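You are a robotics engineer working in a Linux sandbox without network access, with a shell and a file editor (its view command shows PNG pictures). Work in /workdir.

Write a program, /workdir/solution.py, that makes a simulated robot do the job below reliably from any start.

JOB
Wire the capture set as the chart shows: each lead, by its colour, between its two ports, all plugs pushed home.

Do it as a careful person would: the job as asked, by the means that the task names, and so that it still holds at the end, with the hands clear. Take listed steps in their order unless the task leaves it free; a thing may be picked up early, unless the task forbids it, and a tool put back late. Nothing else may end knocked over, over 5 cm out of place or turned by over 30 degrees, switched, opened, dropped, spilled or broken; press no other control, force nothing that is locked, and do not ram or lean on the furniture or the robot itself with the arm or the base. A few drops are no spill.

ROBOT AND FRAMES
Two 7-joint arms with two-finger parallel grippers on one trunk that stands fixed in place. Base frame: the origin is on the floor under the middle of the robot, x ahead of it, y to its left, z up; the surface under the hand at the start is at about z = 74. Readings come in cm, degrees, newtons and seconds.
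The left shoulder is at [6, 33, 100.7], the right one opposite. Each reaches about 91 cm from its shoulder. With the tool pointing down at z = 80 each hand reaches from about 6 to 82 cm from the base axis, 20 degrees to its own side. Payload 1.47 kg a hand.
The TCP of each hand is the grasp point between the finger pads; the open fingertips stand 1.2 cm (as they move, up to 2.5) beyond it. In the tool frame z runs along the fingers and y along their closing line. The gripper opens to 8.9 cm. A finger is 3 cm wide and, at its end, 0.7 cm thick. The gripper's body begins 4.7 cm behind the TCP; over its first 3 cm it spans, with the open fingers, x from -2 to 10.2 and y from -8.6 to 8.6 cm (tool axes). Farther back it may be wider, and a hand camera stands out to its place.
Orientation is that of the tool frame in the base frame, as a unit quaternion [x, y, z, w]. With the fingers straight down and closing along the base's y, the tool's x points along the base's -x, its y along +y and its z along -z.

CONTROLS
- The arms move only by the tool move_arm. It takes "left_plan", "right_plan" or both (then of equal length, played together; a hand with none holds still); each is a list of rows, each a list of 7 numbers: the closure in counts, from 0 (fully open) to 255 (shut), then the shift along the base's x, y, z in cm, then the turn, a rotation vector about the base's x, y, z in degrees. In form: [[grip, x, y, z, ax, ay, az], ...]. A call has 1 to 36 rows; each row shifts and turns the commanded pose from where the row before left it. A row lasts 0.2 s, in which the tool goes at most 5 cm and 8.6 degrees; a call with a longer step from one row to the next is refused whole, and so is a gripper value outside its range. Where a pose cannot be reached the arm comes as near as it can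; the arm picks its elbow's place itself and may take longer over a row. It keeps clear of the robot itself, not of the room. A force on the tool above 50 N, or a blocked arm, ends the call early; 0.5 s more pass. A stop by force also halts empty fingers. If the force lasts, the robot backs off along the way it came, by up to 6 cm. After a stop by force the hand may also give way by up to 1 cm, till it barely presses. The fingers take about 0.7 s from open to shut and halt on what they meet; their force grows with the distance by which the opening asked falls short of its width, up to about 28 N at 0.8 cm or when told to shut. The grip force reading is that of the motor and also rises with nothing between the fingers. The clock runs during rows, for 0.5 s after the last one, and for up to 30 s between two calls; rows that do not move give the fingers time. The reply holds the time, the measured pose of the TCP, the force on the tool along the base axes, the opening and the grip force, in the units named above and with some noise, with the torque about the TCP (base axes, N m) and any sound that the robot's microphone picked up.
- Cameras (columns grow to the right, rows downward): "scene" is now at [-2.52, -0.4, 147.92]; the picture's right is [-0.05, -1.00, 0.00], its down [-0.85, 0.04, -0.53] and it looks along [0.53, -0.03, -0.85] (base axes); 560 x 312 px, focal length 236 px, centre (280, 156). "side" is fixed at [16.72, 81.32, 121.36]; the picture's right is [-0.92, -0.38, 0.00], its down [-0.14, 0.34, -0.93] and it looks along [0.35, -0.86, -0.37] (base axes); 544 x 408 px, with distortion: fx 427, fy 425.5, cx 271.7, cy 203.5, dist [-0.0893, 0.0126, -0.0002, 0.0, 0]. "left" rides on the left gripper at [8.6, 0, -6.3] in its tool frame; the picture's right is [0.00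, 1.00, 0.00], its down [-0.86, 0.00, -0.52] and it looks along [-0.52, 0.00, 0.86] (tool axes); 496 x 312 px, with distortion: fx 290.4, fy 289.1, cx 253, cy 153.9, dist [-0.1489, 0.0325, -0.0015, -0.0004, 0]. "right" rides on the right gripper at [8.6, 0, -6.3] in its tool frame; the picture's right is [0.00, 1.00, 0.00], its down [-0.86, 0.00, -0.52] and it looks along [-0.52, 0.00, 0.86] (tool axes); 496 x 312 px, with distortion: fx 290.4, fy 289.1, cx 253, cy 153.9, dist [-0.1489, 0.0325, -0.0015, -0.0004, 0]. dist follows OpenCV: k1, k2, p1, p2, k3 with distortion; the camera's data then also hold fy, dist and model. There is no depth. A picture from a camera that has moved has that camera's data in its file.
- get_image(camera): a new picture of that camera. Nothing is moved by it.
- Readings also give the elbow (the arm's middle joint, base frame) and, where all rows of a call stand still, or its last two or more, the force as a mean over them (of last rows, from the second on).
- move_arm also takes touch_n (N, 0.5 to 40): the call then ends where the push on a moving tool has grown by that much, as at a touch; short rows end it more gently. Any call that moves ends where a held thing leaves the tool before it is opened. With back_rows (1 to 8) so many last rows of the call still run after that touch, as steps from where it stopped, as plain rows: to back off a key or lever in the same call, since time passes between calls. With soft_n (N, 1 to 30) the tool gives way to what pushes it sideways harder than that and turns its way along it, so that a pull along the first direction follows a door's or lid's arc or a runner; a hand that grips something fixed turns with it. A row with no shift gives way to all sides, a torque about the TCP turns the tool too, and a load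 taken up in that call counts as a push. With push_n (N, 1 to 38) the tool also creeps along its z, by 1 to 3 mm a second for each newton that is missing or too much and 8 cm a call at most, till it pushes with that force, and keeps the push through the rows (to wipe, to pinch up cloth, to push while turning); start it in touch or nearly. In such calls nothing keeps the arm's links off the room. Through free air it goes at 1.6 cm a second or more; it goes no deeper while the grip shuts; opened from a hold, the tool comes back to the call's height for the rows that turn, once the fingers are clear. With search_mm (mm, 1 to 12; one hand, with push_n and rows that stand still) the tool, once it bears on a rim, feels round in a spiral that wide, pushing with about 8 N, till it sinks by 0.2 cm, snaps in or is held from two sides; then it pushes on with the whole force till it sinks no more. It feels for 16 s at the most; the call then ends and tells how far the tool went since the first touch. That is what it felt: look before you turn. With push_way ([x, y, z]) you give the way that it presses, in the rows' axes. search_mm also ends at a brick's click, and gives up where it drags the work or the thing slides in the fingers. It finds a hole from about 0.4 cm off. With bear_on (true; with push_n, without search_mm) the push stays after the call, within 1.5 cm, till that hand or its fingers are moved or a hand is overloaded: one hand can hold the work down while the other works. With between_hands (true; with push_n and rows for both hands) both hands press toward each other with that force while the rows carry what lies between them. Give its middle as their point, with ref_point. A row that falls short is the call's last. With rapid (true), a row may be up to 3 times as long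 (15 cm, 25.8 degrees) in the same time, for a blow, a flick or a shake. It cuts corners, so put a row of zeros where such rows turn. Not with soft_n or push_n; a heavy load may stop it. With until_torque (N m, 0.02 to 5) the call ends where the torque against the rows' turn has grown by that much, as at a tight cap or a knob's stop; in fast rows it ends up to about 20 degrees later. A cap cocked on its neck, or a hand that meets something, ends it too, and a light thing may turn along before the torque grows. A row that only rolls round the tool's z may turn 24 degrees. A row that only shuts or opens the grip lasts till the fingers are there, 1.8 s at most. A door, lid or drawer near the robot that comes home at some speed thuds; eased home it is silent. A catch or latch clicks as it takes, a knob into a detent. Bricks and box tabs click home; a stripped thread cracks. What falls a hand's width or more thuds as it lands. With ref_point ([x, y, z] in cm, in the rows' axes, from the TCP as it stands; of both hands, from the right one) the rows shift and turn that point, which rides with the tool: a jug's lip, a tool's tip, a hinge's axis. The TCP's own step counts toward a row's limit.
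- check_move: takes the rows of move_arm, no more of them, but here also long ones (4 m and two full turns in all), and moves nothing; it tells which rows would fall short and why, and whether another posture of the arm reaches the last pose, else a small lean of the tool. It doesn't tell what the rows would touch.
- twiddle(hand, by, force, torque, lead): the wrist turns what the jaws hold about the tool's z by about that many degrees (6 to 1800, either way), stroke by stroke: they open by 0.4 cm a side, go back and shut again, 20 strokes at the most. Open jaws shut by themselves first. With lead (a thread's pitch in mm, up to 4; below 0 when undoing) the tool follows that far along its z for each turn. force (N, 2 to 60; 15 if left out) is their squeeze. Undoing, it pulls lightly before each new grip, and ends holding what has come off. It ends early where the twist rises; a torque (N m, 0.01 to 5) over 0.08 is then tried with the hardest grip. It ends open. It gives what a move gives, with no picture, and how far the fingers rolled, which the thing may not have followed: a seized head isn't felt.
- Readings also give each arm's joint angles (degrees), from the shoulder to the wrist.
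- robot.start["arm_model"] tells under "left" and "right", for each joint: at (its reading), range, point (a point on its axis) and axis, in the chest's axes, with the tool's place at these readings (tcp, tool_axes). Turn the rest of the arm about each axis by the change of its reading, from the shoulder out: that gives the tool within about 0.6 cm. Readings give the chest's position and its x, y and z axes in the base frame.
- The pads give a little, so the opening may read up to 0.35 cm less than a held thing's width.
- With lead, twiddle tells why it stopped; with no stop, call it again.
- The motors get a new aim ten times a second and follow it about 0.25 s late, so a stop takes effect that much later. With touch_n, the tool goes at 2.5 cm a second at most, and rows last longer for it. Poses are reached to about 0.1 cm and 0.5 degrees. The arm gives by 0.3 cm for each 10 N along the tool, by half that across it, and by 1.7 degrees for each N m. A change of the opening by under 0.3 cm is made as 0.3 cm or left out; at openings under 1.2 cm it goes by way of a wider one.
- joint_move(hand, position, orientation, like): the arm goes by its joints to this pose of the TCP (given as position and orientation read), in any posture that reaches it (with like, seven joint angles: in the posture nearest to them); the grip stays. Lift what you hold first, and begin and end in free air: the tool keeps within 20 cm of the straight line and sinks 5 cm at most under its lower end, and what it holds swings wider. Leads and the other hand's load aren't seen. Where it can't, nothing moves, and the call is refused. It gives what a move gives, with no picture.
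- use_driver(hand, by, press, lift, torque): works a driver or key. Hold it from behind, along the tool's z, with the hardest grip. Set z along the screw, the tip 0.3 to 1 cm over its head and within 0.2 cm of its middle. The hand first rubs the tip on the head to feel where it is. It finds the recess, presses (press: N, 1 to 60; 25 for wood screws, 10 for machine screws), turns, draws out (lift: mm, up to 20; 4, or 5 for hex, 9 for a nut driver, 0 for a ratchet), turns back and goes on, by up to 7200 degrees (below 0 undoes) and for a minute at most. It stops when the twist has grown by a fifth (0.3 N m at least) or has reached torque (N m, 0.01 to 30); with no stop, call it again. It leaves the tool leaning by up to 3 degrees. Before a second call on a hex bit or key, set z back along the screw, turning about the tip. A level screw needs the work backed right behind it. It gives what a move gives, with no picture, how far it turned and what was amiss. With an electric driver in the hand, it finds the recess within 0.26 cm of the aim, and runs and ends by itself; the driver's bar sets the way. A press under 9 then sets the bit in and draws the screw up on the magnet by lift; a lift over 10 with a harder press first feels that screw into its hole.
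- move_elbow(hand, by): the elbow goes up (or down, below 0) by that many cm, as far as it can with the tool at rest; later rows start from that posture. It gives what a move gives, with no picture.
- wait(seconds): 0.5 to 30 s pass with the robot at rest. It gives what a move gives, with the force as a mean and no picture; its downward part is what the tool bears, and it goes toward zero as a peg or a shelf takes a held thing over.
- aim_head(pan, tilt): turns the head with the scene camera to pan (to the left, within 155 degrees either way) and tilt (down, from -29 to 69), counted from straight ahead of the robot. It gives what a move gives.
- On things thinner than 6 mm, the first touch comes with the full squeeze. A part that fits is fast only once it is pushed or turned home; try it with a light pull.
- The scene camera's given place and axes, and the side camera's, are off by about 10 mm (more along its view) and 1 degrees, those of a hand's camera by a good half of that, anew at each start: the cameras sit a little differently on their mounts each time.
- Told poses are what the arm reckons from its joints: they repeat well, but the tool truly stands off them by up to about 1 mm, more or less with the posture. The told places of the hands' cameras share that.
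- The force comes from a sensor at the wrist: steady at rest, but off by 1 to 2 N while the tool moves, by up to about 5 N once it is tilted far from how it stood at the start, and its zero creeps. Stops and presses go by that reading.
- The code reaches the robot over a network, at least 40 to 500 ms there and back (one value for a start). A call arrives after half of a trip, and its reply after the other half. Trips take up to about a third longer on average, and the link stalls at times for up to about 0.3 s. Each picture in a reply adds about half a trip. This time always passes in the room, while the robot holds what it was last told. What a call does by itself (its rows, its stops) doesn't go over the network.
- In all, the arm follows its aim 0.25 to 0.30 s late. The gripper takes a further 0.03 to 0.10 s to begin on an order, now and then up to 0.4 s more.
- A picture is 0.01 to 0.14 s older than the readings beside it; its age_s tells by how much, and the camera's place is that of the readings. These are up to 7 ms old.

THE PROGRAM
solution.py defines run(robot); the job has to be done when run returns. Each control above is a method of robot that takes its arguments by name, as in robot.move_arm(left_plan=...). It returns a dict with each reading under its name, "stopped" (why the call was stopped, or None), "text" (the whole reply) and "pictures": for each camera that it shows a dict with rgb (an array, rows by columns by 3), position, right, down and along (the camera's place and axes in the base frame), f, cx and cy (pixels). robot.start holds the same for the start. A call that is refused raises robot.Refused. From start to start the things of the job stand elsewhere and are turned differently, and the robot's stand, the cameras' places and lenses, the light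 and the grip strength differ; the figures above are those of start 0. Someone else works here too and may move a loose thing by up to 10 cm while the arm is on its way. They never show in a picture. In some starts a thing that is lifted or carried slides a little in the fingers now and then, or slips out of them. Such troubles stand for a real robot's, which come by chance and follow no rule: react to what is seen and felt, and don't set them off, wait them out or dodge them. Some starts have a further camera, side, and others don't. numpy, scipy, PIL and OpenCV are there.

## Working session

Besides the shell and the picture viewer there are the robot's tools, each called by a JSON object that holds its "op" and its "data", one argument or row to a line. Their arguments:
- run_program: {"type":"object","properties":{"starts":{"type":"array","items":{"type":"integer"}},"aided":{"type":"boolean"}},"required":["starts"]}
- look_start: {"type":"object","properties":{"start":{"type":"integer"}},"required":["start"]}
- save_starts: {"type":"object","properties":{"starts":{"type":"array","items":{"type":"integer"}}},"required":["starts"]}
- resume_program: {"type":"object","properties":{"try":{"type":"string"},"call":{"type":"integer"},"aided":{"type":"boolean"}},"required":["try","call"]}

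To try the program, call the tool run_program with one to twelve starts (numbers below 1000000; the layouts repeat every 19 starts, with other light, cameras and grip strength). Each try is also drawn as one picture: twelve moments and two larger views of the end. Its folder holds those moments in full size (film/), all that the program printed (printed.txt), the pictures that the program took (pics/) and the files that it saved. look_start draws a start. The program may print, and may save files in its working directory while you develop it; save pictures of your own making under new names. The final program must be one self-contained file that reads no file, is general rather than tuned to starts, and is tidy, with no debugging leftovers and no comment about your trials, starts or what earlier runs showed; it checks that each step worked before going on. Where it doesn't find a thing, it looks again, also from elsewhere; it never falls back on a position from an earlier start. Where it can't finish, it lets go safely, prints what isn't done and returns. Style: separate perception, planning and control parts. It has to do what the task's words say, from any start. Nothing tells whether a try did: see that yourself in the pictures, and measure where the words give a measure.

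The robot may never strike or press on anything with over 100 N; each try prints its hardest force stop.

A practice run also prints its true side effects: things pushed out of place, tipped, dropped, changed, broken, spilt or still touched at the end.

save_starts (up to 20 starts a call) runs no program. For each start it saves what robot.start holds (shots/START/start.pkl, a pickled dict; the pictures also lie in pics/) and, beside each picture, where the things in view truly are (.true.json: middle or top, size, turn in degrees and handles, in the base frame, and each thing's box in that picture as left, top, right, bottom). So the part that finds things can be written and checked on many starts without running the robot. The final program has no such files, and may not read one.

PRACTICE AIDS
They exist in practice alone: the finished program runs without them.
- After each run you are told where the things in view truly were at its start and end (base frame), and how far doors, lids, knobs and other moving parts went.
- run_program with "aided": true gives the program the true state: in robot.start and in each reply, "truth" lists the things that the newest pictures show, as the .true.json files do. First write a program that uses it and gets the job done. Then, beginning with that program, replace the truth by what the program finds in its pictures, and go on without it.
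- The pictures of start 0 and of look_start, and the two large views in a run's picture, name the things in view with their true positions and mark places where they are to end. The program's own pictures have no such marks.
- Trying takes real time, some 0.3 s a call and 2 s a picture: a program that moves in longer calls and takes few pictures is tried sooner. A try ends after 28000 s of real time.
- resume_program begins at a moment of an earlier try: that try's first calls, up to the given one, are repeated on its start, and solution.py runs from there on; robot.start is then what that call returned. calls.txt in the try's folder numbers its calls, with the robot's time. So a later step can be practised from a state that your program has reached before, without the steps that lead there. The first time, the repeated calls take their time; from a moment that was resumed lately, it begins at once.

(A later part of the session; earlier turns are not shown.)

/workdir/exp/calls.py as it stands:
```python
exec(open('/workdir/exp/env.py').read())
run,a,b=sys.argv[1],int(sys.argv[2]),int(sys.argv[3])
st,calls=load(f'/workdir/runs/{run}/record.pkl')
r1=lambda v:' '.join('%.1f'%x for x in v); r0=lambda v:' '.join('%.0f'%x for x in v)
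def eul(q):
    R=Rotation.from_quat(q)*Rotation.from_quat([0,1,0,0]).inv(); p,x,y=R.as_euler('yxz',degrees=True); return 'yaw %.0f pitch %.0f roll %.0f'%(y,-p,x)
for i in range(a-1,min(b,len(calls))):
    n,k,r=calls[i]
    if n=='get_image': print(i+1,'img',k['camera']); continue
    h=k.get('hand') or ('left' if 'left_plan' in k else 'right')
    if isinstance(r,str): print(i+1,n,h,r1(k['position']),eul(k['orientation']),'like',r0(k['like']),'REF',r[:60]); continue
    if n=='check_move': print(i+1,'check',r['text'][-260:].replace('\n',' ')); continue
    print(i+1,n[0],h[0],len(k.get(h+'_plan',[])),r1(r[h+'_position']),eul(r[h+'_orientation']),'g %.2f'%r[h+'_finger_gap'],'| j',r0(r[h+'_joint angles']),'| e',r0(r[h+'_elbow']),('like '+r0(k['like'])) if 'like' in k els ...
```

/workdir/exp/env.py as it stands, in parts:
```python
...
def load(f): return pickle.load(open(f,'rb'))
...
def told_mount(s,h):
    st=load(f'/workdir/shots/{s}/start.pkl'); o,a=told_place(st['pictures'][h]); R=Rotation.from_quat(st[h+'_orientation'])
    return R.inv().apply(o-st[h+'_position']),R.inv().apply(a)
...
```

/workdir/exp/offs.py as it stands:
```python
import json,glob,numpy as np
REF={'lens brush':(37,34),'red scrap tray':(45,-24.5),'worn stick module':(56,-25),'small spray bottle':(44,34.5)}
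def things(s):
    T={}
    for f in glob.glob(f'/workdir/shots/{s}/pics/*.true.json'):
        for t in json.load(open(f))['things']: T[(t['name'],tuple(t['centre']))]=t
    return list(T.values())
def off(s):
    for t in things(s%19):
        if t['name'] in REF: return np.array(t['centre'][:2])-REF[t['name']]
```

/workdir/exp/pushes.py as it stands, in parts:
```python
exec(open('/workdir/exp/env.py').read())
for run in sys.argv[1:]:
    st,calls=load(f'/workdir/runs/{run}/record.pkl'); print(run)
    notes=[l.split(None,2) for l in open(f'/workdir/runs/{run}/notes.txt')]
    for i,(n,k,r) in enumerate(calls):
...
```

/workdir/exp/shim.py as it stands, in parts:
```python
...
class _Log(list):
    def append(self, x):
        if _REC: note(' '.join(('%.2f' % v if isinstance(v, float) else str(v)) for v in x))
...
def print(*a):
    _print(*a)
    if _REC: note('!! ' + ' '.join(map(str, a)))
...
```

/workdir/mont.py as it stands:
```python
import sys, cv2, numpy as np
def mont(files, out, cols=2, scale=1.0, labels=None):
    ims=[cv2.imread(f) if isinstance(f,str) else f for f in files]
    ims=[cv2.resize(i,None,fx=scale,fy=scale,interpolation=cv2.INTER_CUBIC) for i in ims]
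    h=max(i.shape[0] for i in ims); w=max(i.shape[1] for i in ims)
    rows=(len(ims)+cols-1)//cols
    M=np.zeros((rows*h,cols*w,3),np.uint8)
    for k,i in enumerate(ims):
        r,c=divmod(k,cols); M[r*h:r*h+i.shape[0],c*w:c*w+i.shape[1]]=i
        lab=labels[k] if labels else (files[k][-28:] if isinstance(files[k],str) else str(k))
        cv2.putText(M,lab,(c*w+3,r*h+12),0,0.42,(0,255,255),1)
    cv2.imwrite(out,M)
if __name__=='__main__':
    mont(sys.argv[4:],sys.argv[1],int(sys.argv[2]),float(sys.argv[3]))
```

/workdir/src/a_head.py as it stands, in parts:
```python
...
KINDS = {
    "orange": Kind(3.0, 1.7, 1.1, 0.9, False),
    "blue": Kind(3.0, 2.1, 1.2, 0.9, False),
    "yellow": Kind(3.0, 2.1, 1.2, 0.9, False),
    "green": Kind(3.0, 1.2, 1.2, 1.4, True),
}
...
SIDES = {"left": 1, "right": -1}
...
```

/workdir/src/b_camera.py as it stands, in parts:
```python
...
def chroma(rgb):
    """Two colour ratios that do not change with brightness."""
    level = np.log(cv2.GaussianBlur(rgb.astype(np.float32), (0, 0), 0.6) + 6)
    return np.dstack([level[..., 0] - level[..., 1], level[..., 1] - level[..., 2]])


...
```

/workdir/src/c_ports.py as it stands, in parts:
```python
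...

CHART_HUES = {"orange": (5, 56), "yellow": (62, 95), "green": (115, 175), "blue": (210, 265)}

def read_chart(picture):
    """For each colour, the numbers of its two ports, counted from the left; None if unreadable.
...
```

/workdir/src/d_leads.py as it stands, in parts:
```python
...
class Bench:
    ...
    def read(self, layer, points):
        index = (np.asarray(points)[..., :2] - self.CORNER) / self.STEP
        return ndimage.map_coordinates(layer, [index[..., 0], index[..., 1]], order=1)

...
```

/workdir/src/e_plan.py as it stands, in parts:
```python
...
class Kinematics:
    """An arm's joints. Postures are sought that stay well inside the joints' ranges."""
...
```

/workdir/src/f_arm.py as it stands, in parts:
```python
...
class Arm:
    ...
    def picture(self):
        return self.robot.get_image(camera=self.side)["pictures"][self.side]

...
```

View /workdir/v/a.png

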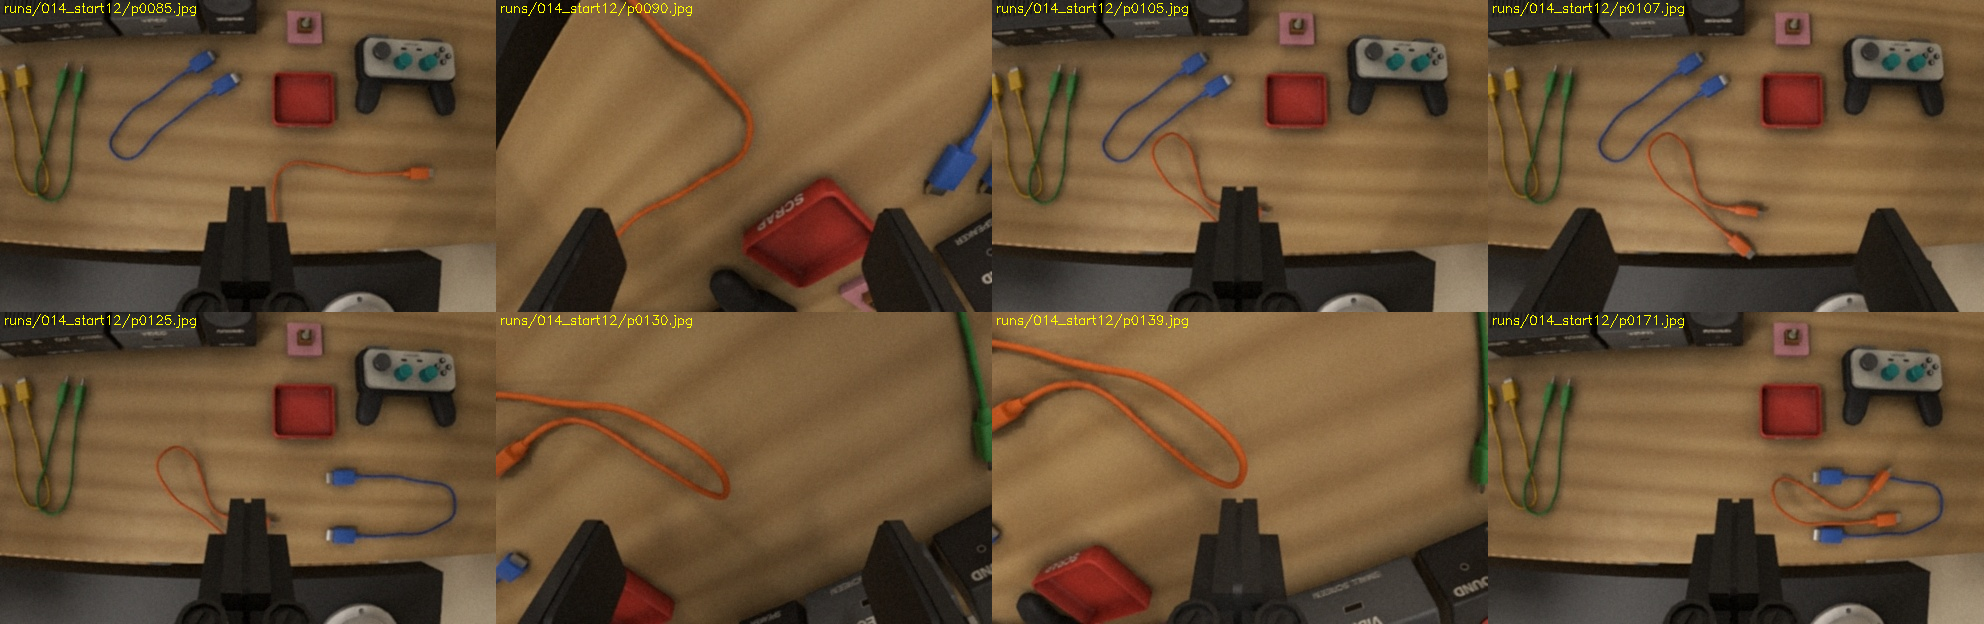

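```bash
cd /workdir && sed -i 's/^def mont(\([a-z_]*\),\(.*\)):$/def mont(\1,\2):\n    import os; \1=[f for f in \1 if not isinstance(f,str) or os.path.exists(f)]/' mont.py && cat mont.py | head -8; python3 - <<'E'
exec(open('/workdir/exp/env.py').read())
out=[]
for f in sorted(glob.glob('/workdir/runs/*/record.pkl')):
    try: st,calls=load(f)
    except Exception as e: print(f,e); continue
    for i,c in enumerate(calls):
        if c[0]=='get_image':
            p=c[2]['pictures'][c[1]['camera']]
            if p['along'][2]>-0.6 and p['along'][0]>0.7 and c[1]['camera']!='scene': out.append((f.split('/')[-2]+':%d'%(i+1),p))
pickle.dump(out,open('exp/charts.pkl','wb'))
for n,p in out:
    try: r=read_chart(p)
    except Exception as e: r=repr(e)
    print(n,'ok' if r==CH else r,end='; ')
os.makedirs('/tmp/ch',exist_ok=True)
for n,p in out: cv2.imwrite('/tmp/ch/%s.png'%n,p['rgb'][::-1,::-1,::-1])
E
python3 mont.py v/a.png 4 1.0 /tmp/ch/014_start0* /tmp/ch/014_start1* /tmp/ch/014_start2*
```

```text
import sys, cv2, numpy as np
def mont(files, out, cols=2, scale=1.0, labels=None):
    import os; files=[f for f in files if not isinstance(f,str) or os.path.exists(f)]
    ims=[cv2.imread(f) if isinstance(f,str) else f for f in files]
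    ims=[cv2.resize(i,None,fx=scale,fy=scale,interpolation=cv2.INTER_CUBIC) for i in ims]
    h=max(i.shape[0] for i in ims); w=max(i.shape[1] for i in ims)
    rows=(len(ims)+cols-1)//cols
    M=np.zeros((rows*h,cols*w,3),np.uint8)
010_start1:18 ok; 010_start1:21 None; 010_start1:25 ValueError('zero-size array to reduction operation minimum which has no identity'); 010_start1:29 None; 010_start1:33 None; 010_start1:37 ValueError('zero-size array to reduction operation minimum which has no identity'); 010_start11:18 ok; 010_start11:21 None; 010_start11:25 None; 010_start11:29 None; 010_start11:33 None; 010_start11:37 ValueError('zero-size array to reduction operation minimum which has no identity'); 010_start8:18 ok; 010_start8:21 ValueError('zero-size array to reduction operation minimum which has no identity'); 010_start8:25 ValueError('zero-size array to reduction operation minimum which has no identity'); 010_start8:29 None; 010_start8:33 None; 010_start8:37 None; 014_start0:18 None; 014_start0:20 None; 014_start0:22 None; 014_start0:24 ValueError('zero-size array to reduction operation minimum which has no identity'); 014_start11:18 ok; 014_start11:21 None; 014_start11:25 None; 014_start11:29 None; 014_start11:33 None; 014_start11:37 ValueError('zero-size array to reduction operation minimum which has no identity'); 014_start12:18 ok; 014_start12:21 ValueError('zero-size array to reduction operation minimum which has no identity'); 014_start12:25 ValueError('zero-size array to reduction operation minimum which has no identity'); 014_start12:29 None; 014_start12:33 ValueError('zero-size array to reduction operation minimum which has no identity'); 014_start12:37 None; 014_start14:18 ok; 014_start14:21 None; 014_start14:25 None; 014_start14:29 None; 014_start14:33 None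; 014_start14:37 None; 014_start2:18 ok; 014_start2:21 None; 014_start2:25 None; 014_start2:29 None; 014_start2:33 ValueError('zero-size array to reduction operation minimum which has no identity'); 014_start2:37 ValueError('zero-size array to reduction operation minimum which has no identity'); 014_start4:18 ok; 014_start4:27 None; 014_start4:31 None; 014_start4:35 None; 014_start4:39 None; 014_start4:43 None; 014_start7:18 ok; 014_start7:27 None; 014_start7:31 ValueError('zero-size array to reduction operation minimum which has no identity'); 014_start7:35 None; 014_start7:39 None; 014_start7:43 ValueError('zero-size array to reduction operation minimum which has no identity'); 014_start8:18 ok; 014_start8:21 ValueError('zero-size array to reduction operation minimum which has no identity'); 014_start8:25 ValueError('zero-size array to reduction operation minimum which has no identity'); 014_start8:29 None; 014_start8:33 ValueError('zero-size array to reduction operation minimum which has no identity'); 014_start8:37 None; 
```

View /workdir/v/a.png

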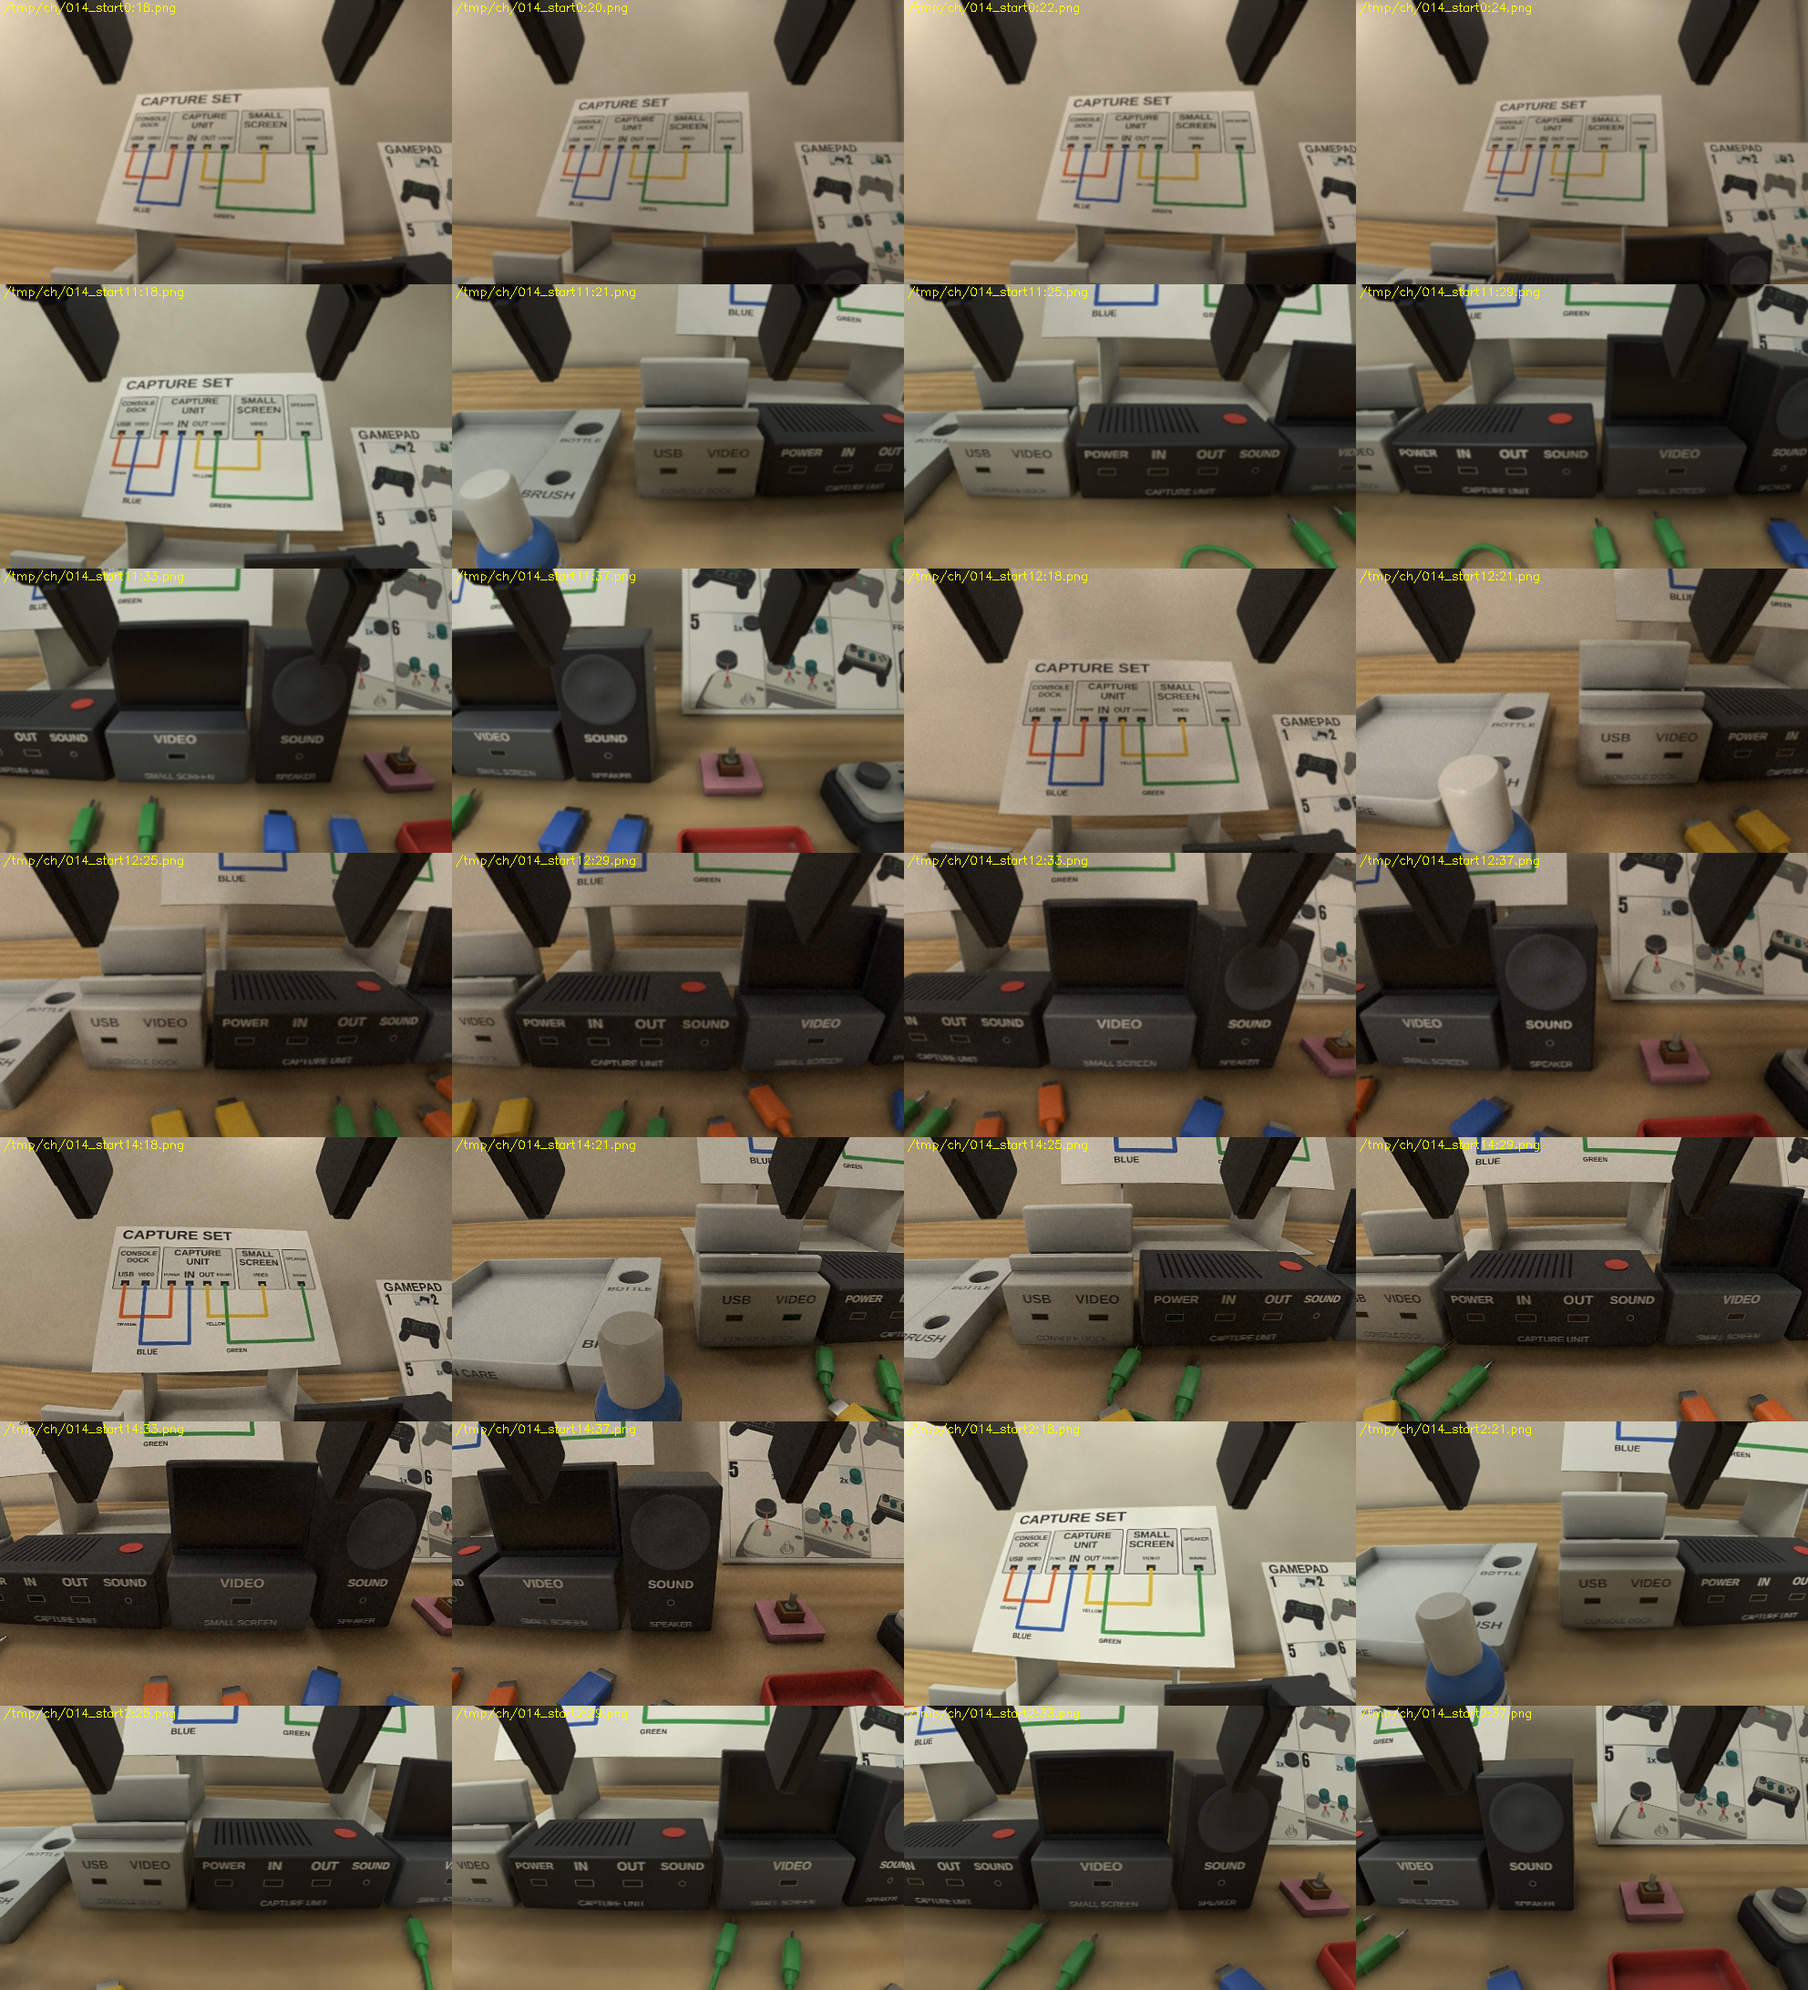

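```bash
cd /workdir && ls runs/009_start2 runs/009_start2/pics | tr '\n' ' '; cat exp/p1.py | head -40
```

```text
runs/009_start2: calls.txt film film.png lcal0.pkl lcal0.png lcal1.pkl lcal1.png lcal2.pkl lcal2.png lchart.pkl lchart.png lport0.pkl lport0.png lport1.pkl lport1.png lport2.pkl lport2.png lport3.pkl lport3.png lsur0.pkl lsur0.png lsur1.pkl lsur1.png pics printed.txt rcal0.pkl rcal0.png rcal1.pkl rcal1.png rcal2.pkl rcal2.png rchart.pkl rchart.png rport0.pkl rport0.png rport1.pkl rport1.png rport2.pkl rport2.png rport3.pkl rport3.png rsur0.pkl rsur0.png rsur1.pkl rsur1.png scene.pkl scene.png solution.py  runs/009_start2/pics: 000_left.json 000_left.png 000_right.json 000_right.png 000_scene.json 000_scene.png 000_side.json 000_side.png 004_scene.json 004_scene.png 007_left.json 007_left.png 010_left.json 010_left.png 012_left.json 012_left.png 014_left.json 014_left.png 017_left.json 017_left.png 019_left.json 019_left.png 023_left.json 023_left.png 025_left.json 025_left.png 028_left.json 028_left.png 030_left.json 030_left.png 036_right.json 036_right.png 039_right.json 039_right.png 041_right.json 041_right.png 043_right.json 043_right.png 046_right.json 046_right.png 048_right.json 048_right.png 052_right.json 052_right.png 054_right.json 054_right.png 057_right.json 057_right.png 059_right.json 059_right.png from scipy import ndimage as ndi
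def KD(p): return np.array([[p['f'],0,p['cx']],[0,p.get('fy',p['f']),p['cy']],[0,0,1.]]), np.array(p.get('dist',[0]*5),float)
def Rm(p): return np.array([p['right'],p['down'],p['along']],float)
def proj(p,X):
    X=np.asarray(X,float); c=(X-p['position'])@Rm(p).T
    x=c[...,0]/c[...,2]; y=c[...,1]/c[...,2]; K,D=KD(p); r2=x*x+y*y
    k=1+D[0]*r2+D[1]*r2*r2+D[4]*r2**3
    xd=x*k+2*D[2]*x*y+D[3]*(r2+2*x*x); yd=y*k+D[2]*(r2+2*y*y)+2*D[3]*x*y
    return np.stack([K[0,0]*xd+K[0,2],K[1,1]*yd+K[1,2]],-1)
def chroma(rgb):
    L=np.log(cv2.GaussianBlur(rgb.astype(np.float32),(0,0),.6)+6); return np.dstack([L[...,0]-L[...,1],L[...,1]-L[...,2]])
def masks(p):
    c=chroma(p['rgb']); w=np.median(c[70:200,100:400].reshape(-1,2),0); c=c-w
    r=np.hypot(c[...,0],c[...,1]); a=np.degrees(np.arctan2(c[...,1],c[...,0]))%360
    return {'yellow':(r>.25)&(a>72)&(a<105),'orange':(r>.22)&(a>10)&(a<62),'green':(r>.25)&(a>130)&(a<185),'blue':(r>.62)&(a>220)&(a<262)}
def apex(p,c,T):
    x,y=np.meshgrid(np.arange(12,62,.2),np.arange(-60,45,.2),indexing='ij')
    m=proj(p,np.dstack([x,y,x*0+74.2])).astype(np.float32)
    M=cv2.remap(masks(p)[c].astype(np.float32),m[...,0],m[...,1],cv2.INTER_LINEAR)>.4
    D=ndi.binary_dilation(M,iterations=3)
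    pl=[np.array(t['centre'][:2]) for t in T if t['name']==c+' plug']
    S=np.zeros_like(M)
    for q in pl: S|=np.hypot(x-q[0],y-q[1])<1.5
    S&=D; last=S
    for k in range(400):
        N=ndi.binary_dilation(S,np.ones((3,3)) if k%2 else None)&D
        if (N&~S&M).any(): last=N&~S&M
        S=N
    q=np.array([x[last][0],y[last][0]]); sel=M&(np.hypot(x-q[0],y-q[1])<1.2)
    P_=np.c_[x[sel],y[sel]]; q=P_.mean(0); w,v=np.linalg.eigh(np.cov(P_.T)); n=v[:,0]
    sel=M&(np.hypot(x-q[0],y-q[1])<4)
    if n@(np.array([x[sel].mean(),y[sel].mean()])-q)<0: n=-n
    return q,np.degrees(np.arctan2(n[1],n[0])),pl
```

```bash
cd /workdir && python3 - <<'E'
s=open('src/c_ports.py').read()
i=s.index('CHART_HUES =')
s=s[:i]+'''CHART_HUES = {"blue": (205, 270), "green": (110, 180), "orange": (0, 56), "yellow": (60, 100)}


def bracket_ends(line):
    """The upper ends of the two legs of a bracket, as pixels; None if it is no bracket."""
    v, u = np.nonzero(line)
    upper = v <= v.min() + 0.5 * np.ptp(v)
    columns = np.unique(u[upper])
    if len(columns) < 2 or np.diff(columns).max() < 8:
        return None
    left = u <= columns[np.diff(columns).argmax()]
    tops = [leg & (v <= v[leg].min() + 3) for leg in (upper & left, upper & ~left)]
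    return [(u[top].mean(), v[top].mean()) for top in tops]


def read_chart(picture):
    """For each colour, the numbers of its two ports, counted from the left; None if unreadable.
    The chart draws each lead as a bracket that hangs from its two ports."""
    rgb = np.ascontiguousarray(picture["rgb"] if picture["down"][2] < 0 else picture["rgb"][::-1, ::-1])
    tint = cv2.GaussianBlur(chroma(rgb), (0, 0), 0.8) - chroma(cv2.medianBlur(rgb, 25))
    strength = np.linalg.norm(tint, axis=2) * (cv2.medianBlur(rgb.max(2), 25) > 0.5 * np.median(rgb.max(2)))
    hue = np.degrees(np.arctan2(tint[..., 1], tint[..., 0])) % 360

    ends, region = [], np.ones(hue.shape, bool)
    for colour, (low, high) in CHART_HUES.items():
        own = strength * (region & (hue > low) & (hue < high))
        line = own > 0.5 * np.sort(own, axis=None)[-100]
        labels = ndimage.label(ndimage.binary_dilation(line, iterations=5))[0]
        line &= labels == np.bincount(labels[line], minlength=1).argmax()
        pair = bracket_ends(line) if line.any() else None
        if pair is None:
            return None
        ends += [(*end, colour) for end in pair]
        rows = np.flatnonzero(line.any(1))
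        if colour == "blue":
            region[:max(rows[0] - 25, 0)] = region[rows[-1] + 20:] = False
    ends.sort()
    u, v = np.array([end[:2] for end in ends]).T
    if np.diff(u).min() < 5 or np.abs(np.polyval(np.polyfit(u, v, 1), u) - v).max() > 7:
        return None
    return {colour: [k for k, end in enumerate(ends) if end[2] == colour] for colour in KINDS}


'''
open('src/c_ports.py','w').write(s)
E
cat > /tmp/c.py <<'E'
exec(open('/workdir/exp/env.py').read())
out=load('exp/charts.pkl')
good=[(n,p) for n,p in out if n.endswith(':18') or 'start0' in n]
other=[(n,p) for n,p in out if not(n.endswith(':18') or 'start0' in n)]
for f in glob.glob('runs/009_*/?chart.pkl'):
    p=load(f); p=p if isinstance(p,dict) and 'rgb' in p else (p[0] if isinstance(p,(tuple,list)) else list(p['pictures'].values())[0]); good.append((f,p))
print(len(good),[ (n,read_chart(p)) for n,p in good if read_chart(p)!=CH])
print([n for n,p in other if read_chart(p)])
rng=np.random.default_rng(0); c=collections.Counter()
for n,p in good:
    for k in range(8):
        im=cv2.GaussianBlur(p['rgb'].astype(np.float32),(0,0),rng.uniform(.1,1.3))*rng.uniform(.55,1.25)*rng.uniform(.88,1.12,3)+rng.normal(0,rng.uniform(0,6),p['rgb'].shape)
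        r=read_chart({**p,'rgb':np.clip(im,0,255).astype(np.uint8)}); c['ok' if r==CH else 'none' if r is None else 'WRONG']+=1
        if r!=CH: cv2.imwrite('/tmp/ch/bad%d.png'%(c['none']),np.clip(im,0,255).astype(np.uint8)[::-1,::-1,::-1])
print(c)
E
python3 /tmp/c.py
```

```text
38 [('014_start0:20', None)]
[]
Counter({'ok': 298, 'none': 6})
```

```bash
cd /workdir && grep -e '!!' -e STOP -e REFUSED runs/014_start4/notes.txt runs/014_start7/notes.txt runs/014_start14/notes.txt runs/014_start2/notes.txt| cut -c1-170 | sed 's/runs.014_//;s/notes.txt//'; python3 exp/calls.py 014_start11 143 148 | cut -c1-170
```

```text
start4/:  72  143.9 STOP stopped in row 28 (right hand): the arm was blocked (forearm on something outside); the commanded pose is now the measured one
start4/:  74  146.7 STOP stopped in row 3 (right hand): the arm was blocked; the commanded pose is now the measured one
start4/:  76  161.5 !! Setback: the right hand did not get where it was sent: stopped in row 28 (right hand): the arm was blocked (forearm on something 
start4/: 125  272.1 REFUSED joint_move it found no way there; nothing moved
start4/: 125  272.1 !! Setback: the right arm found no way: it found no way there; nothing moved.
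start4/: 133  297.5 !! Setback: the right hand did not get where it was sent: out of reach.
start4/: 142  307.9 REFUSED joint_move it found no way there; nothing moved
start4/: 142  307.9 !! Setback: the right arm found no way: it found no way there; nothing moved.
start4/: 148  318.0 REFUSED joint_move it found no way there; nothing moved
start4/: 148  318.0 !! Setback: the right arm found no way: it found no way there; nothing moved.
start4/: 156  330.3 REFUSED joint_move it found no way there; nothing moved
start4/: 156  330.3 !! Setback: the right arm found no way: it found no way there; nothing moved.
start4/: 159  342.8 !! Not done: leads not wired: orange, yellow, green, blue.
start7/:  66  127.8 !! Setback: the arm cannot follow the whole carry.
start7/:  76  148.1 !! Setback: the arm cannot follow the whole carry.
start7/: 243  513.5 !! Setback: no hand reaches both the orange plug and its port.
start7/: 480 1070.5 !! Setback: the green plug does not go home.
start7/: 555 1260.2 !! Setback: the blue plug does not go home.
start7/: 557 1263.0 !! Setback: no arm reaches that place.
start7/: 559 1265.1 !! Setback: no arm reaches that place.
start7/: 561 1267.1 !! Setback: no arm reaches that place.
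start7/: 563 1269.3 !! Setback: no arm reaches that place.
start7/: 566 1274.3 !! Not done: not every plug was seen to be home.
start14/: 143  321.3 !! Setback: the orange plug is not in its port.
start14/: 277  665.9 !! Setback: the right hand did not get where it was sent: out of reach.
start14/: 364  892.0 !! Setback: the yellow plug does not go home.
start14/: 444 1049.4 !! Setback: no loose lead is to be seen.
start14/: 480 1128.6 !! Setback: the fingers did not get the cable alone.
start14/: 497 1160.8 !! Setback: the fingers did not get the cable alone.
start14/: 514 1192.9 !! Setback: the fingers did not get the cable alone.
start14/: 583 1368.1 !! Setback: the left hand did not get where it was sent: out of reach.
start14/: 745 1746.6 !! Done: all plugs were seen home in their ports.
start2/: 265  579.2 !! Setback: the orange plug does not go home.
start2/: 311  705.6 !! Setback: the orange plug does not go home.
start2/: 360  812.5 !! Setback: the left hand did not get where it was sent: out of reach.
start2/: 448 1028.2 !! Setback: the yellow plug does not go home.
start2/: 478 1119.6 !! Setback: the orange plug does not go home.
start2/: 617 1441.7 !! Done: all plugs were seen home in their ports.
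143 m l 2 45.7 -5.8 106.2 yaw 0 pitch -28 roll -0 g 0.00 | j 39 48 -10 32 26 124 -139 | e 26 18 117  
144 img left
145 m l 2 45.7 -5.8 106.2 yaw 0 pitch -28 roll -0 g 8.89 | j 39 48 -10 32 26 124 -139 | e 26 18 117  
146 img left
147 j l 0 26.9 42.1 135.9 yaw 70 pitch -0 roll 0 g 8.89 | j 4 -16 -16 58 -6 137 -125 | e 3 35 130 like 3 -16 -15 58 -6 137 -125 
148 joint_move right 51.3 -4.3 92.9 yaw -115 pitch -0 roll 0 like 46 15 -15 105 4 61 -36 REF it found no way there; nothing moved
```

```bash
cd /workdir && python3 - <<'E'
exec(open('/workdir/exp/env.py').read())
st,calls=load('/workdir/runs/014_start4/record.pkl')
np.set_printoptions(precision=1,suppress=True,linewidth=200)
K={s:Kinematics(st['arm_model'][s],st['chest position'],st['chest axes']) for s in SIDES}
for s in SIDES: print(K[s].points.round(1).tolist(),K[s].axes.round(2).tolist(),K[s].zero,st[s+'_elbow'])
# big-turn row moves
for run in ['014_start4','014_start2','014_start8','014_start14']:
    st,calls=load(f'/workdir/runs/{run}/record.pkl'); last={}
    for i,(n,k,r) in enumerate(calls):
        if isinstance(r,str) or 'left_position' not in r: continue
        if n=='move_arm':
            h='left' if 'left_plan' in k else 'right'; t=np.array(k[h+'_plan'])[:,6].sum()
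            if abs(t)>100: print(run[4:],i+1,h[0],int(t),np.array(last[h+'_position']).round(),np.array(r[h+'_position']).round(),np.array(last[h+'_joint angles']).round(),np.array(r[h+'_joint angles']).round(),np.array(last[h+'_elbow']).round(),np.array(r[h+'_elbow']).round())
        last=r
E
```

```text
[[6.0, 33.0, 100.7], [6.0, 33.0, 100.7], [-5.2, 17.9, 123.2], [-1.0, 19.0, 126.1], [30.3, 31.7, 135.7], [30.3, 31.7, 135.7], [37.1, 35.1, 126.0]] [[0.0, 0.0, -1.0], [-0.8, 0.6, 0.0], [0.38, 0.51, -0.77], [-0.44, 0.83, 0.34], [-0.89, -0.45, -0.07], [-0.45, 0.89, -0.0], [-0.0, 0.0, 1.0]] [-53.3 -40.   31.7 121.2  19.8  94.  153.5] [-1.01, 19.02, 126.01]
[[6.0, -33.0, 100.7], [6.0, -33.0, 100.7], [8.6, -31.6, 129.9], [12.7, -28.4, 129.4], [40.2, -7.4, 135.3], [40.2, -7.4, 135.3], [46.2, -2.7, 125.6]] [[0.0, 0.0, 1.0], [-0.46, 0.89, 0.0], [0.09, 0.05, 0.99], [-0.61, 0.79, 0.02], [0.79, 0.61, -0.05], [-0.61, 0.79, -0.0], [0.0, -0.0, -1.0]] [  27.4    5.7   10.4   87.5   -1.    86.9 -142.2] [12.72, -28.49, 129.31]
start4 72 r 262 [ 40.  -2. 102.] [ 30. -24. 102.] [ 58.  -4. -15. 112.  -1.  71. 125.] [ 79. -61. -37. 142. -32.  93. -48.] [  9. -31. 130.] [  4. -57. 118.]
start4 74 r 172 [ 30. -24. 102.] [ 30. -24. 102.] [ 79. -61. -37. 142. -32.  93. -48.] [ 79. -61. -37. 142. -32.  93. -50.] [  4. -57. 118.] [  5. -57. 118.]
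start14 75 r 245 [ 34.  15. 102.] [ 30. -39. 102.] [ 70.  15. -11.  89.   3.  76. 123.] [  76.  -88.  -39.  140.  -46.  119. -131.] [ 11. -22. 128.] [  2. -62. 106.]
start14 99 r -223 [ 41.  12. 105.] [ 27. -36. 105.] [ 62.  19. -12.  80.   4.  82.   7.] [ -8. -56.   0. 146.   0.  90. 172.] [ 14. -21. 127.] [-15. -30. 122.]
start14 598 l -165 [29. -0. 77.] [43. -0. 85.] [ 64.  17. -13. 130.  18.  46.  23.] [  46.    9.   -2.  131.  -19.   30. -120.] [ 13.  21. 127.] [ 13.  26. 129.]
```

```bash
cd /workdir && cat > /tmp/k.py <<'E'
exec(open('/workdir/exp/env.py').read())
np.set_printoptions(precision=2,suppress=True,linewidth=200)
def fj(K,q):
    turns=Rotation.from_rotvec(K.axes*(q-K.zero)[:,None],degrees=True).as_matrix()
    R=np.eye(3); t=np.zeros(3); ax=[]; pt=[]
    for T,p,a in zip(turns,K.points,K.axes):
        ax.append(R@a); pt.append(R@p+t); t=R@(p-T@p)+t; R=R@T
    pos=R@K.tcp+t; ax=np.array(ax); pt=np.array(pt)
    return pos,R@K.tool,np.vstack([np.cross(ax,pos-pt).T,ax.T]),pt[3]
data=[]
for run in ['014_start4','014_start2','014_start8','014_start14','014_start7','014_start12','014_start11']:
    st,calls=load(f'/workdir/runs/{run}/record.pkl'); last={}
    K={s:Kinematics(st['arm_model'][s],st['chest position'],st['chest axes']) for s in SIDES}
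    for i,(n,k,r) in enumerate(calls):
        if isinstance(r,str) or 'left_position' not in r: continue
        if n=='move_arm' and not r['stopped']:
            h='left' if 'left_plan' in k else 'right'; P=np.array(k[h+'_plan'])
            if abs(P[:,6].sum())>30 or np.linalg.norm(P[:,1:4].sum(0))>15: data.append((K[h],np.array(last[h+'_joint angles']),P,np.array(r[h+'_joint angles']),run[4:]+':%d'%(i+1)))
        last=r
print(len(data))
def sim(K,q,P,w):
    q=q.copy(); pos,R,J,e=fj(K,q)
    for row in P:
        pos=pos+row[1:4]; R=Rotation.from_rotvec(row[4:],degrees=True).as_matrix()@R
        for it in range(2):
            p,r,J,e=fj(K,q); err=np.r_[pos-p,Rotation.from_matrix(R@r.T).as_rotvec()]
            q=q+np.degrees(w*np.linalg.lstsq(J*w,err,rcond=None)[0])
    return q
E_=np.array([sim(K,q,P,np.ones(7))-q1 for K,q,P,q1,n in data]); D=np.array([q1-q for K,q,P,q1,n in data])
print(np.percentile(np.abs(E_),[50,90,100],axis=0)); print(np.percentile(np.abs(D),[50,90,100],axis=0))
for k in np.argsort(-np.abs(E_[:,2]))[:8]: print(data[k][4],data[k][1].round(),data[k][3].round(),E_[k].round())
E
python3 /tmp/k.py
```

```text
151
[[ 1.48  0.18  1.52  0.18  0.47  0.21  0.41]
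 [ 3.58  0.53  3.84  0.41  1.29  0.53  1.1 ]
 [26.64 19.65 29.91 12.96 18.67 16.58 13.61]]
[[  8.4  12.1   6.4  29.7   5.5  43.   14.4]
 [ 26.1  45.6  26.2  50.7  22.4  59.2  63.6]
 [ 74.6 103.6  69.2 111.1  50.7  84.2 273.5]]
start14:100 [ -8. -56.   0. 146.   0.  90. 172.] [-42.  -9.  -1. 167.  -0.  22. 136.] [ 27.  -1. -30.  -0. -13.   0.   9.]
start11:71 [ 13. -29. -38. 129. -18.  75. 163.] [  4.  -4. -10. 162.  -2.  23. 175.] [ 22.  -1. -23.   0.  -6.  -0.   4.]
start12:119 [-15. -59.  14. 150.  12.  88. 171.] [-44. -15.  11. 173.   8.  22. 139.] [ 13.   0. -17.   0. -12.  -0.   8.]
start14:99 [ 62.  19. -12.  80.   4.  82.   7.] [ -8. -56.   0. 146.   0.  90. 172.] [ 20.  -2. -11.  -0. -10.   1.  14.]
start7:94 [ 68.  40. -10.  95.  10.  46. 116.] [ 52.  54.   1.  25.  -1. 101. 114.] [  1.   7. -11. -13.  10.   6.  -1.]
start12:118 [ 59. -10. -19. 119.  -3.  71.  -5.] [-15. -59.  14. 150.  12.  88. 171.] [ 15.   2. -10.   1.  -8.  -2.  11.]
start2:157 [  53.   13.  -10.  146.    4.    6. -176.] [  49.    6.   -8.  135.  -18.   28. -124.] [10.  0. -9. -0.  2.  0. -1.]
start14:412 [-39. -34.  59. 119.  30.  82. 100.] [-11. -25.  78. 163.  49.  32. 112.] [ -7. -20.   8.  -3.  19.  17. -13.]
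```

```bash
cd /workdir && python3 - <<'E'
import json,glob
seen={}
for f in glob.glob('shots/0/pics/*.true.json'):
    for t in json.load(open(f))['things']: seen[t['name']]=t
for n,t in seen.items():
    if 'lead' not in n and 'plug' not in n: print(n,t.get('centre'),t.get('size'),t.get('foot_top_z'))
E
python3 mont.py v/a.png 2 1.5 start0/pics/000_side.png runs/014_start14/film/$(ls runs/014_start14/film | tail -1)
```

```text
lens brush [37.0, 34.0, 78.4] [2.3, 2.3, 8.8] [74.0, 82.8]
small spray bottle [44.0, 34.5, 79.3] [3.2, 3.2, 10.6] [74.0, 84.6]
red scrap tray [45.0, -24.5, 75.0] [8.5, 7.5, 2.0] [74.0, 76.0]
worn stick module [56.0, -25.0, 76.0] [2.0, 2.0, 2.8] [74.6, 77.4]
```

View /workdir/v/a.png

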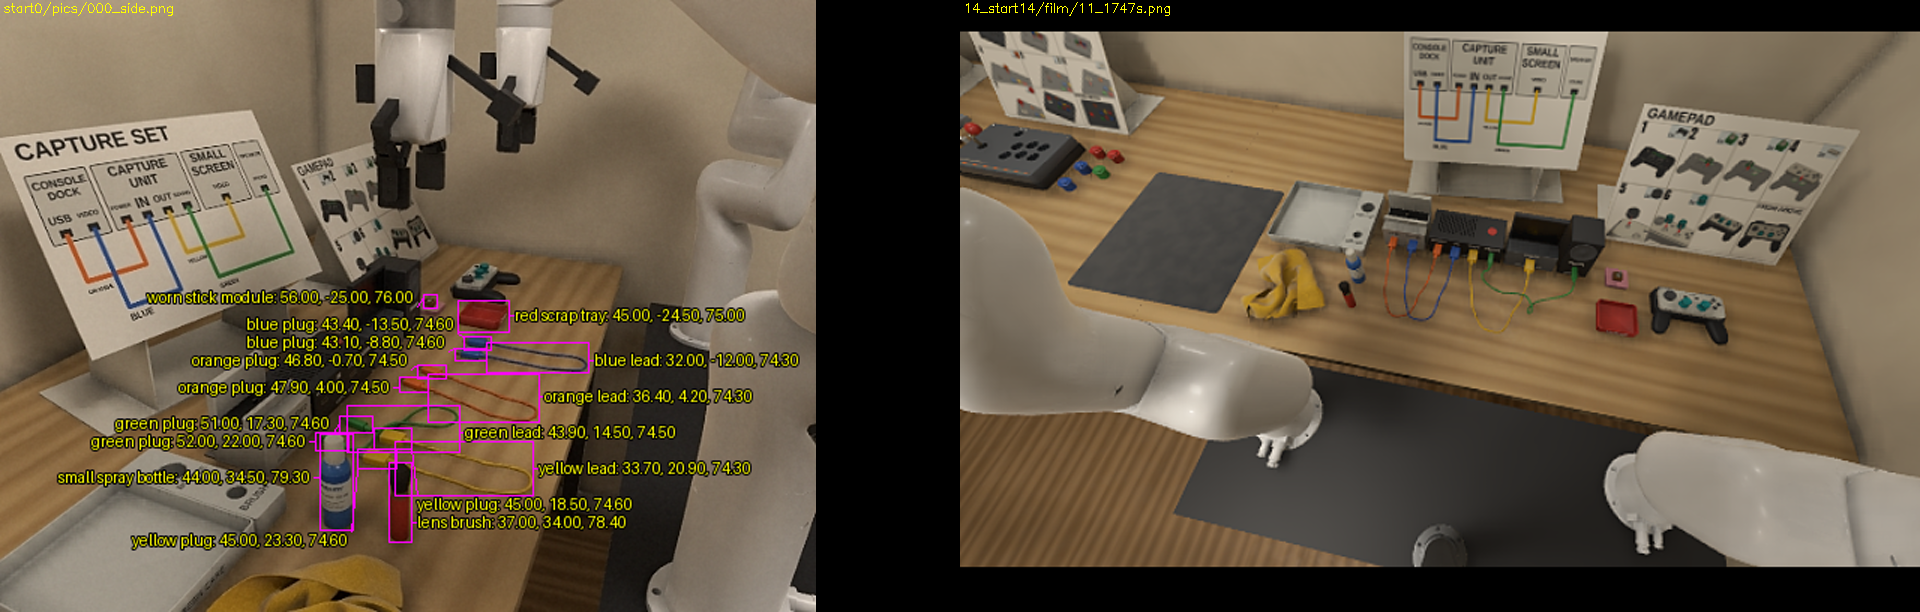

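```bash
cd /workdir && awk '$1>364 && $1<600' runs/014_start14/notes.txt | grep -v -e truth -e ' seat ' -e ' gap [12]' -e ' home ' -e ' push '| cut -c1-150; ls runs/014_start14 | awk '$0>"p0380" && $0<"p0600"' | tr '\n' ' '
```

```text
 371  904.9 survey y:[[40, -8, -42], [49, 5, 6]] g:[[21, -43, 84], [23, -46, 102]]
 371  904.9 == PLUG yellow [39.9 -8.5] -42 -> -9.3
 375  914.2 fit right [40.06 -8.52 74.53] -39.04 0.01 [ 0.16 -0.02  0.  ]
 392  948.6 survey g:[[21, -43, 84], [23, -46, 102]]
 392  948.6 4.25 24 ((0, 4), (0, -2))
 392  948.6 == CARRY green -> [22.05 -9.51] 0.0
 403  975.1 pinch right [ 32.34 -55.21  74.23] 163.33 2.20 0.00 -0.17 -73.33
 407  983.6 down [-0.02  0.06  0.04]
 409  986.3 gap 0.33
 444 1049.4 !! Setback: no loose lead is to be seen.
 450 1056.8 survey g:[[21, -7, -48], [16, -8, 138]]
 450 1056.8 2.49 2 ((0, 5), (0, -2))
 450 1056.8 == CARRY green -> [22.05 -7.51] 0.0
 454 1069.0 pinch left [ 9.93 -8.49 74.23] 42.11 2.20 0.00 -0.14 47.89
 458 1077.3 down [-0.   -0.07  0.58]
 460 1081.2 gap 0.29
 471 1109.9 survey g:[[32, -3, -24], [29, -5, -12]]
 471 1109.9 3.38 2 ((0, 5), (0, -2))
 471 1109.9 == CARRY green -> [22.05 -7.51] 0.0
 474 1117.9 pinch left [17.94 -9.37 74.23] 45.15 1.80 0.50 0.05 44.85
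 478 1125.9 down [0.05 0.01 0.56]
 480 1128.6 gap 0.00
 480 1128.6 !! Setback: the fingers did not get the cable alone.
 488 1142.1 survey g:[[32, -3, -24], [29, -5, -12]]
 488 1142.1 4.09 2 ((0, 5), (0, -2))
 488 1142.1 == CARRY green -> [22.05 -7.51] 0.0
 491 1150.1 pinch left [17.89 -9.29 74.23] 42.15 1.80 0.50 -0.01 47.85
 495 1158.1 down [-0.09 -0.04  0.53]
 497 1160.8 gap 0.00
 497 1160.8 !! Setback: the fingers did not get the cable alone.
 505 1174.5 survey g:[[32, -3, -24], [29, -5, -12]]
 505 1174.5 4.88 2 ((0, 5), (0, -2))
 505 1174.5 == CARRY green -> [22.05 -7.51] 0.0
 508 1182.4 pinch left [17.83 -8.99 74.23] 39.57 1.40 0.50 0.08 50.43
 512 1190.1 down [0.01 0.05 0.45]
 514 1192.9 gap 0.00
 514 1192.9 !! Setback: the fingers did not get the cable alone.
 522 1206.8 survey g:[[32, -3, -30], [29, -5, -12]]
 522 1206.8 5.69 2 ((0, 5), (0, -2))
 522 1206.8 == CARRY green -> [22.05 -7.51] 0.0
 525 1214.7 pinch left [ 19.33 -10.61  74.23] 50.08 2.20 0.00 -0.38 39.92
 529 1223.1 down [-0.03 -0.03  0.11]
 531 1225.7 gap 0.33
 542 1252.7 survey g:[[39, -6, -48], [29, 0, 0]]
 542 1252.7 4.17 2 ((0, 5), (0, -2))
 542 1252.7 == CARRY green -> [22.05 -7.51] 0.0
 545 1261.8 pinch left [26.27 -6.57 74.23] 0.27 2.20 5.00 1.61 89.73
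 549 1269.9 down [-0.03 -0.03  0.11]
 551 1272.7 gap 0.29
 562 1302.1 survey g:[[30, -9, 54], [25, 4, 114]]
 562 1302.1 3.95 1 ((0, -2),)
 562 1302.1 == PLUG green [30.2 -8.8] 54 -> -19.5
 566 1310.9 fit left [30.5  -8.65 74.53] 54.38 0.03 [0.3  0.15 0.  ]
 583 1368.1 !! Setback: the left hand did not get where it was sent: out of reach.
 590 1381.0 survey g:[[49, -20, 0], [28, 0, 162]]
 590 1381.0 == PLUG green [28.3  0.2] 162 -> -0.1
 594 1387.9 fit left [28.46 -0.02 74.53] 165.84 0.02 [ 0.16 -0.22  0.  ]
p0386.jpg p0390.jpg p0392.jpg p0395.jpg p0399.jpg p0403.jpg p0418.jpg p0420.jpg p0422.jpg p0424.jpg p0426.jpg p0428.jpg p0430.jpg p0432.jpg p0434.jpg p0436.jpg p0438.jpg p0440.jpg p0442.jpg p0444.jpg p0448.jpg p0450.jpg p0454.jpg p0469.jpg p0471.jpg p0474.jpg p0486.jpg p0488.jpg p0491.jpg p0503.jpg p0505.jpg p0508.jpg p0520.jpg p0522.jpg p0525.jpg p0540.jpg p0542.jpg p0545.jpg p0560.jpg p0562.jpg p0566.jpg p0577.jpg p0588.jpg p0590.jpg p0594.jpg 
```

```bash
cd /workdir && r=runs/014_start14; python3 mont.py v/a.png 4 1.0 $r/p0392.jpg $r/p0403.jpg $r/p0420.jpg $r/p0454.jpg $r/p0471.jpg $r/p0474.jpg $r/p0525.jpg $r/p0542.jpg $r/p0545.jpg $r/p0562.jpg $r/p0590.jpg $r/p0594.jpg; awk '$1>54 && $1<125' runs/014_start14/notes.txt | grep -e survey -e CARRY -e pinch | cut -c1-170
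```

```text
  58  101.2 == CARRY yellow -> [ 29.55 -22.51] -90
  67  127.7 pinch right [24.36  9.38 74.23] 114.75 2.20 0.00 -0.17 245.25
  84  171.7 survey o:[[42, -4, 6], [41, -9, 12]] y:[[35, -40, -96], [26, -41, -84]] g:[[45, 12, -24], [47, 16, -24]] b:[[41, -18, -30], [43, -14, -24]]
  84  171.7 == CARRY green -> [ 26.55 -52.51] 90
  91  192.3 pinch right [32.45  9.4  74.23] -136.74 2.20 0.00 -0.30 -223.26
 108  234.8 survey o:[[42, -4, 6], [41, -9, 12]] y:[[35, -39, -90], [26, -41, -90]] g:[[21, -43, 84], [23, -46, 102]] b:[[40, -18, -30], [43, -14, -24]]
 108  234.8 == CARRY orange -> [22.05 14.49] 0.0
 111  244.3 pinch right [23.76 -8.24 74.23] -99.06 2.20 0.00 3.80 9.06
```

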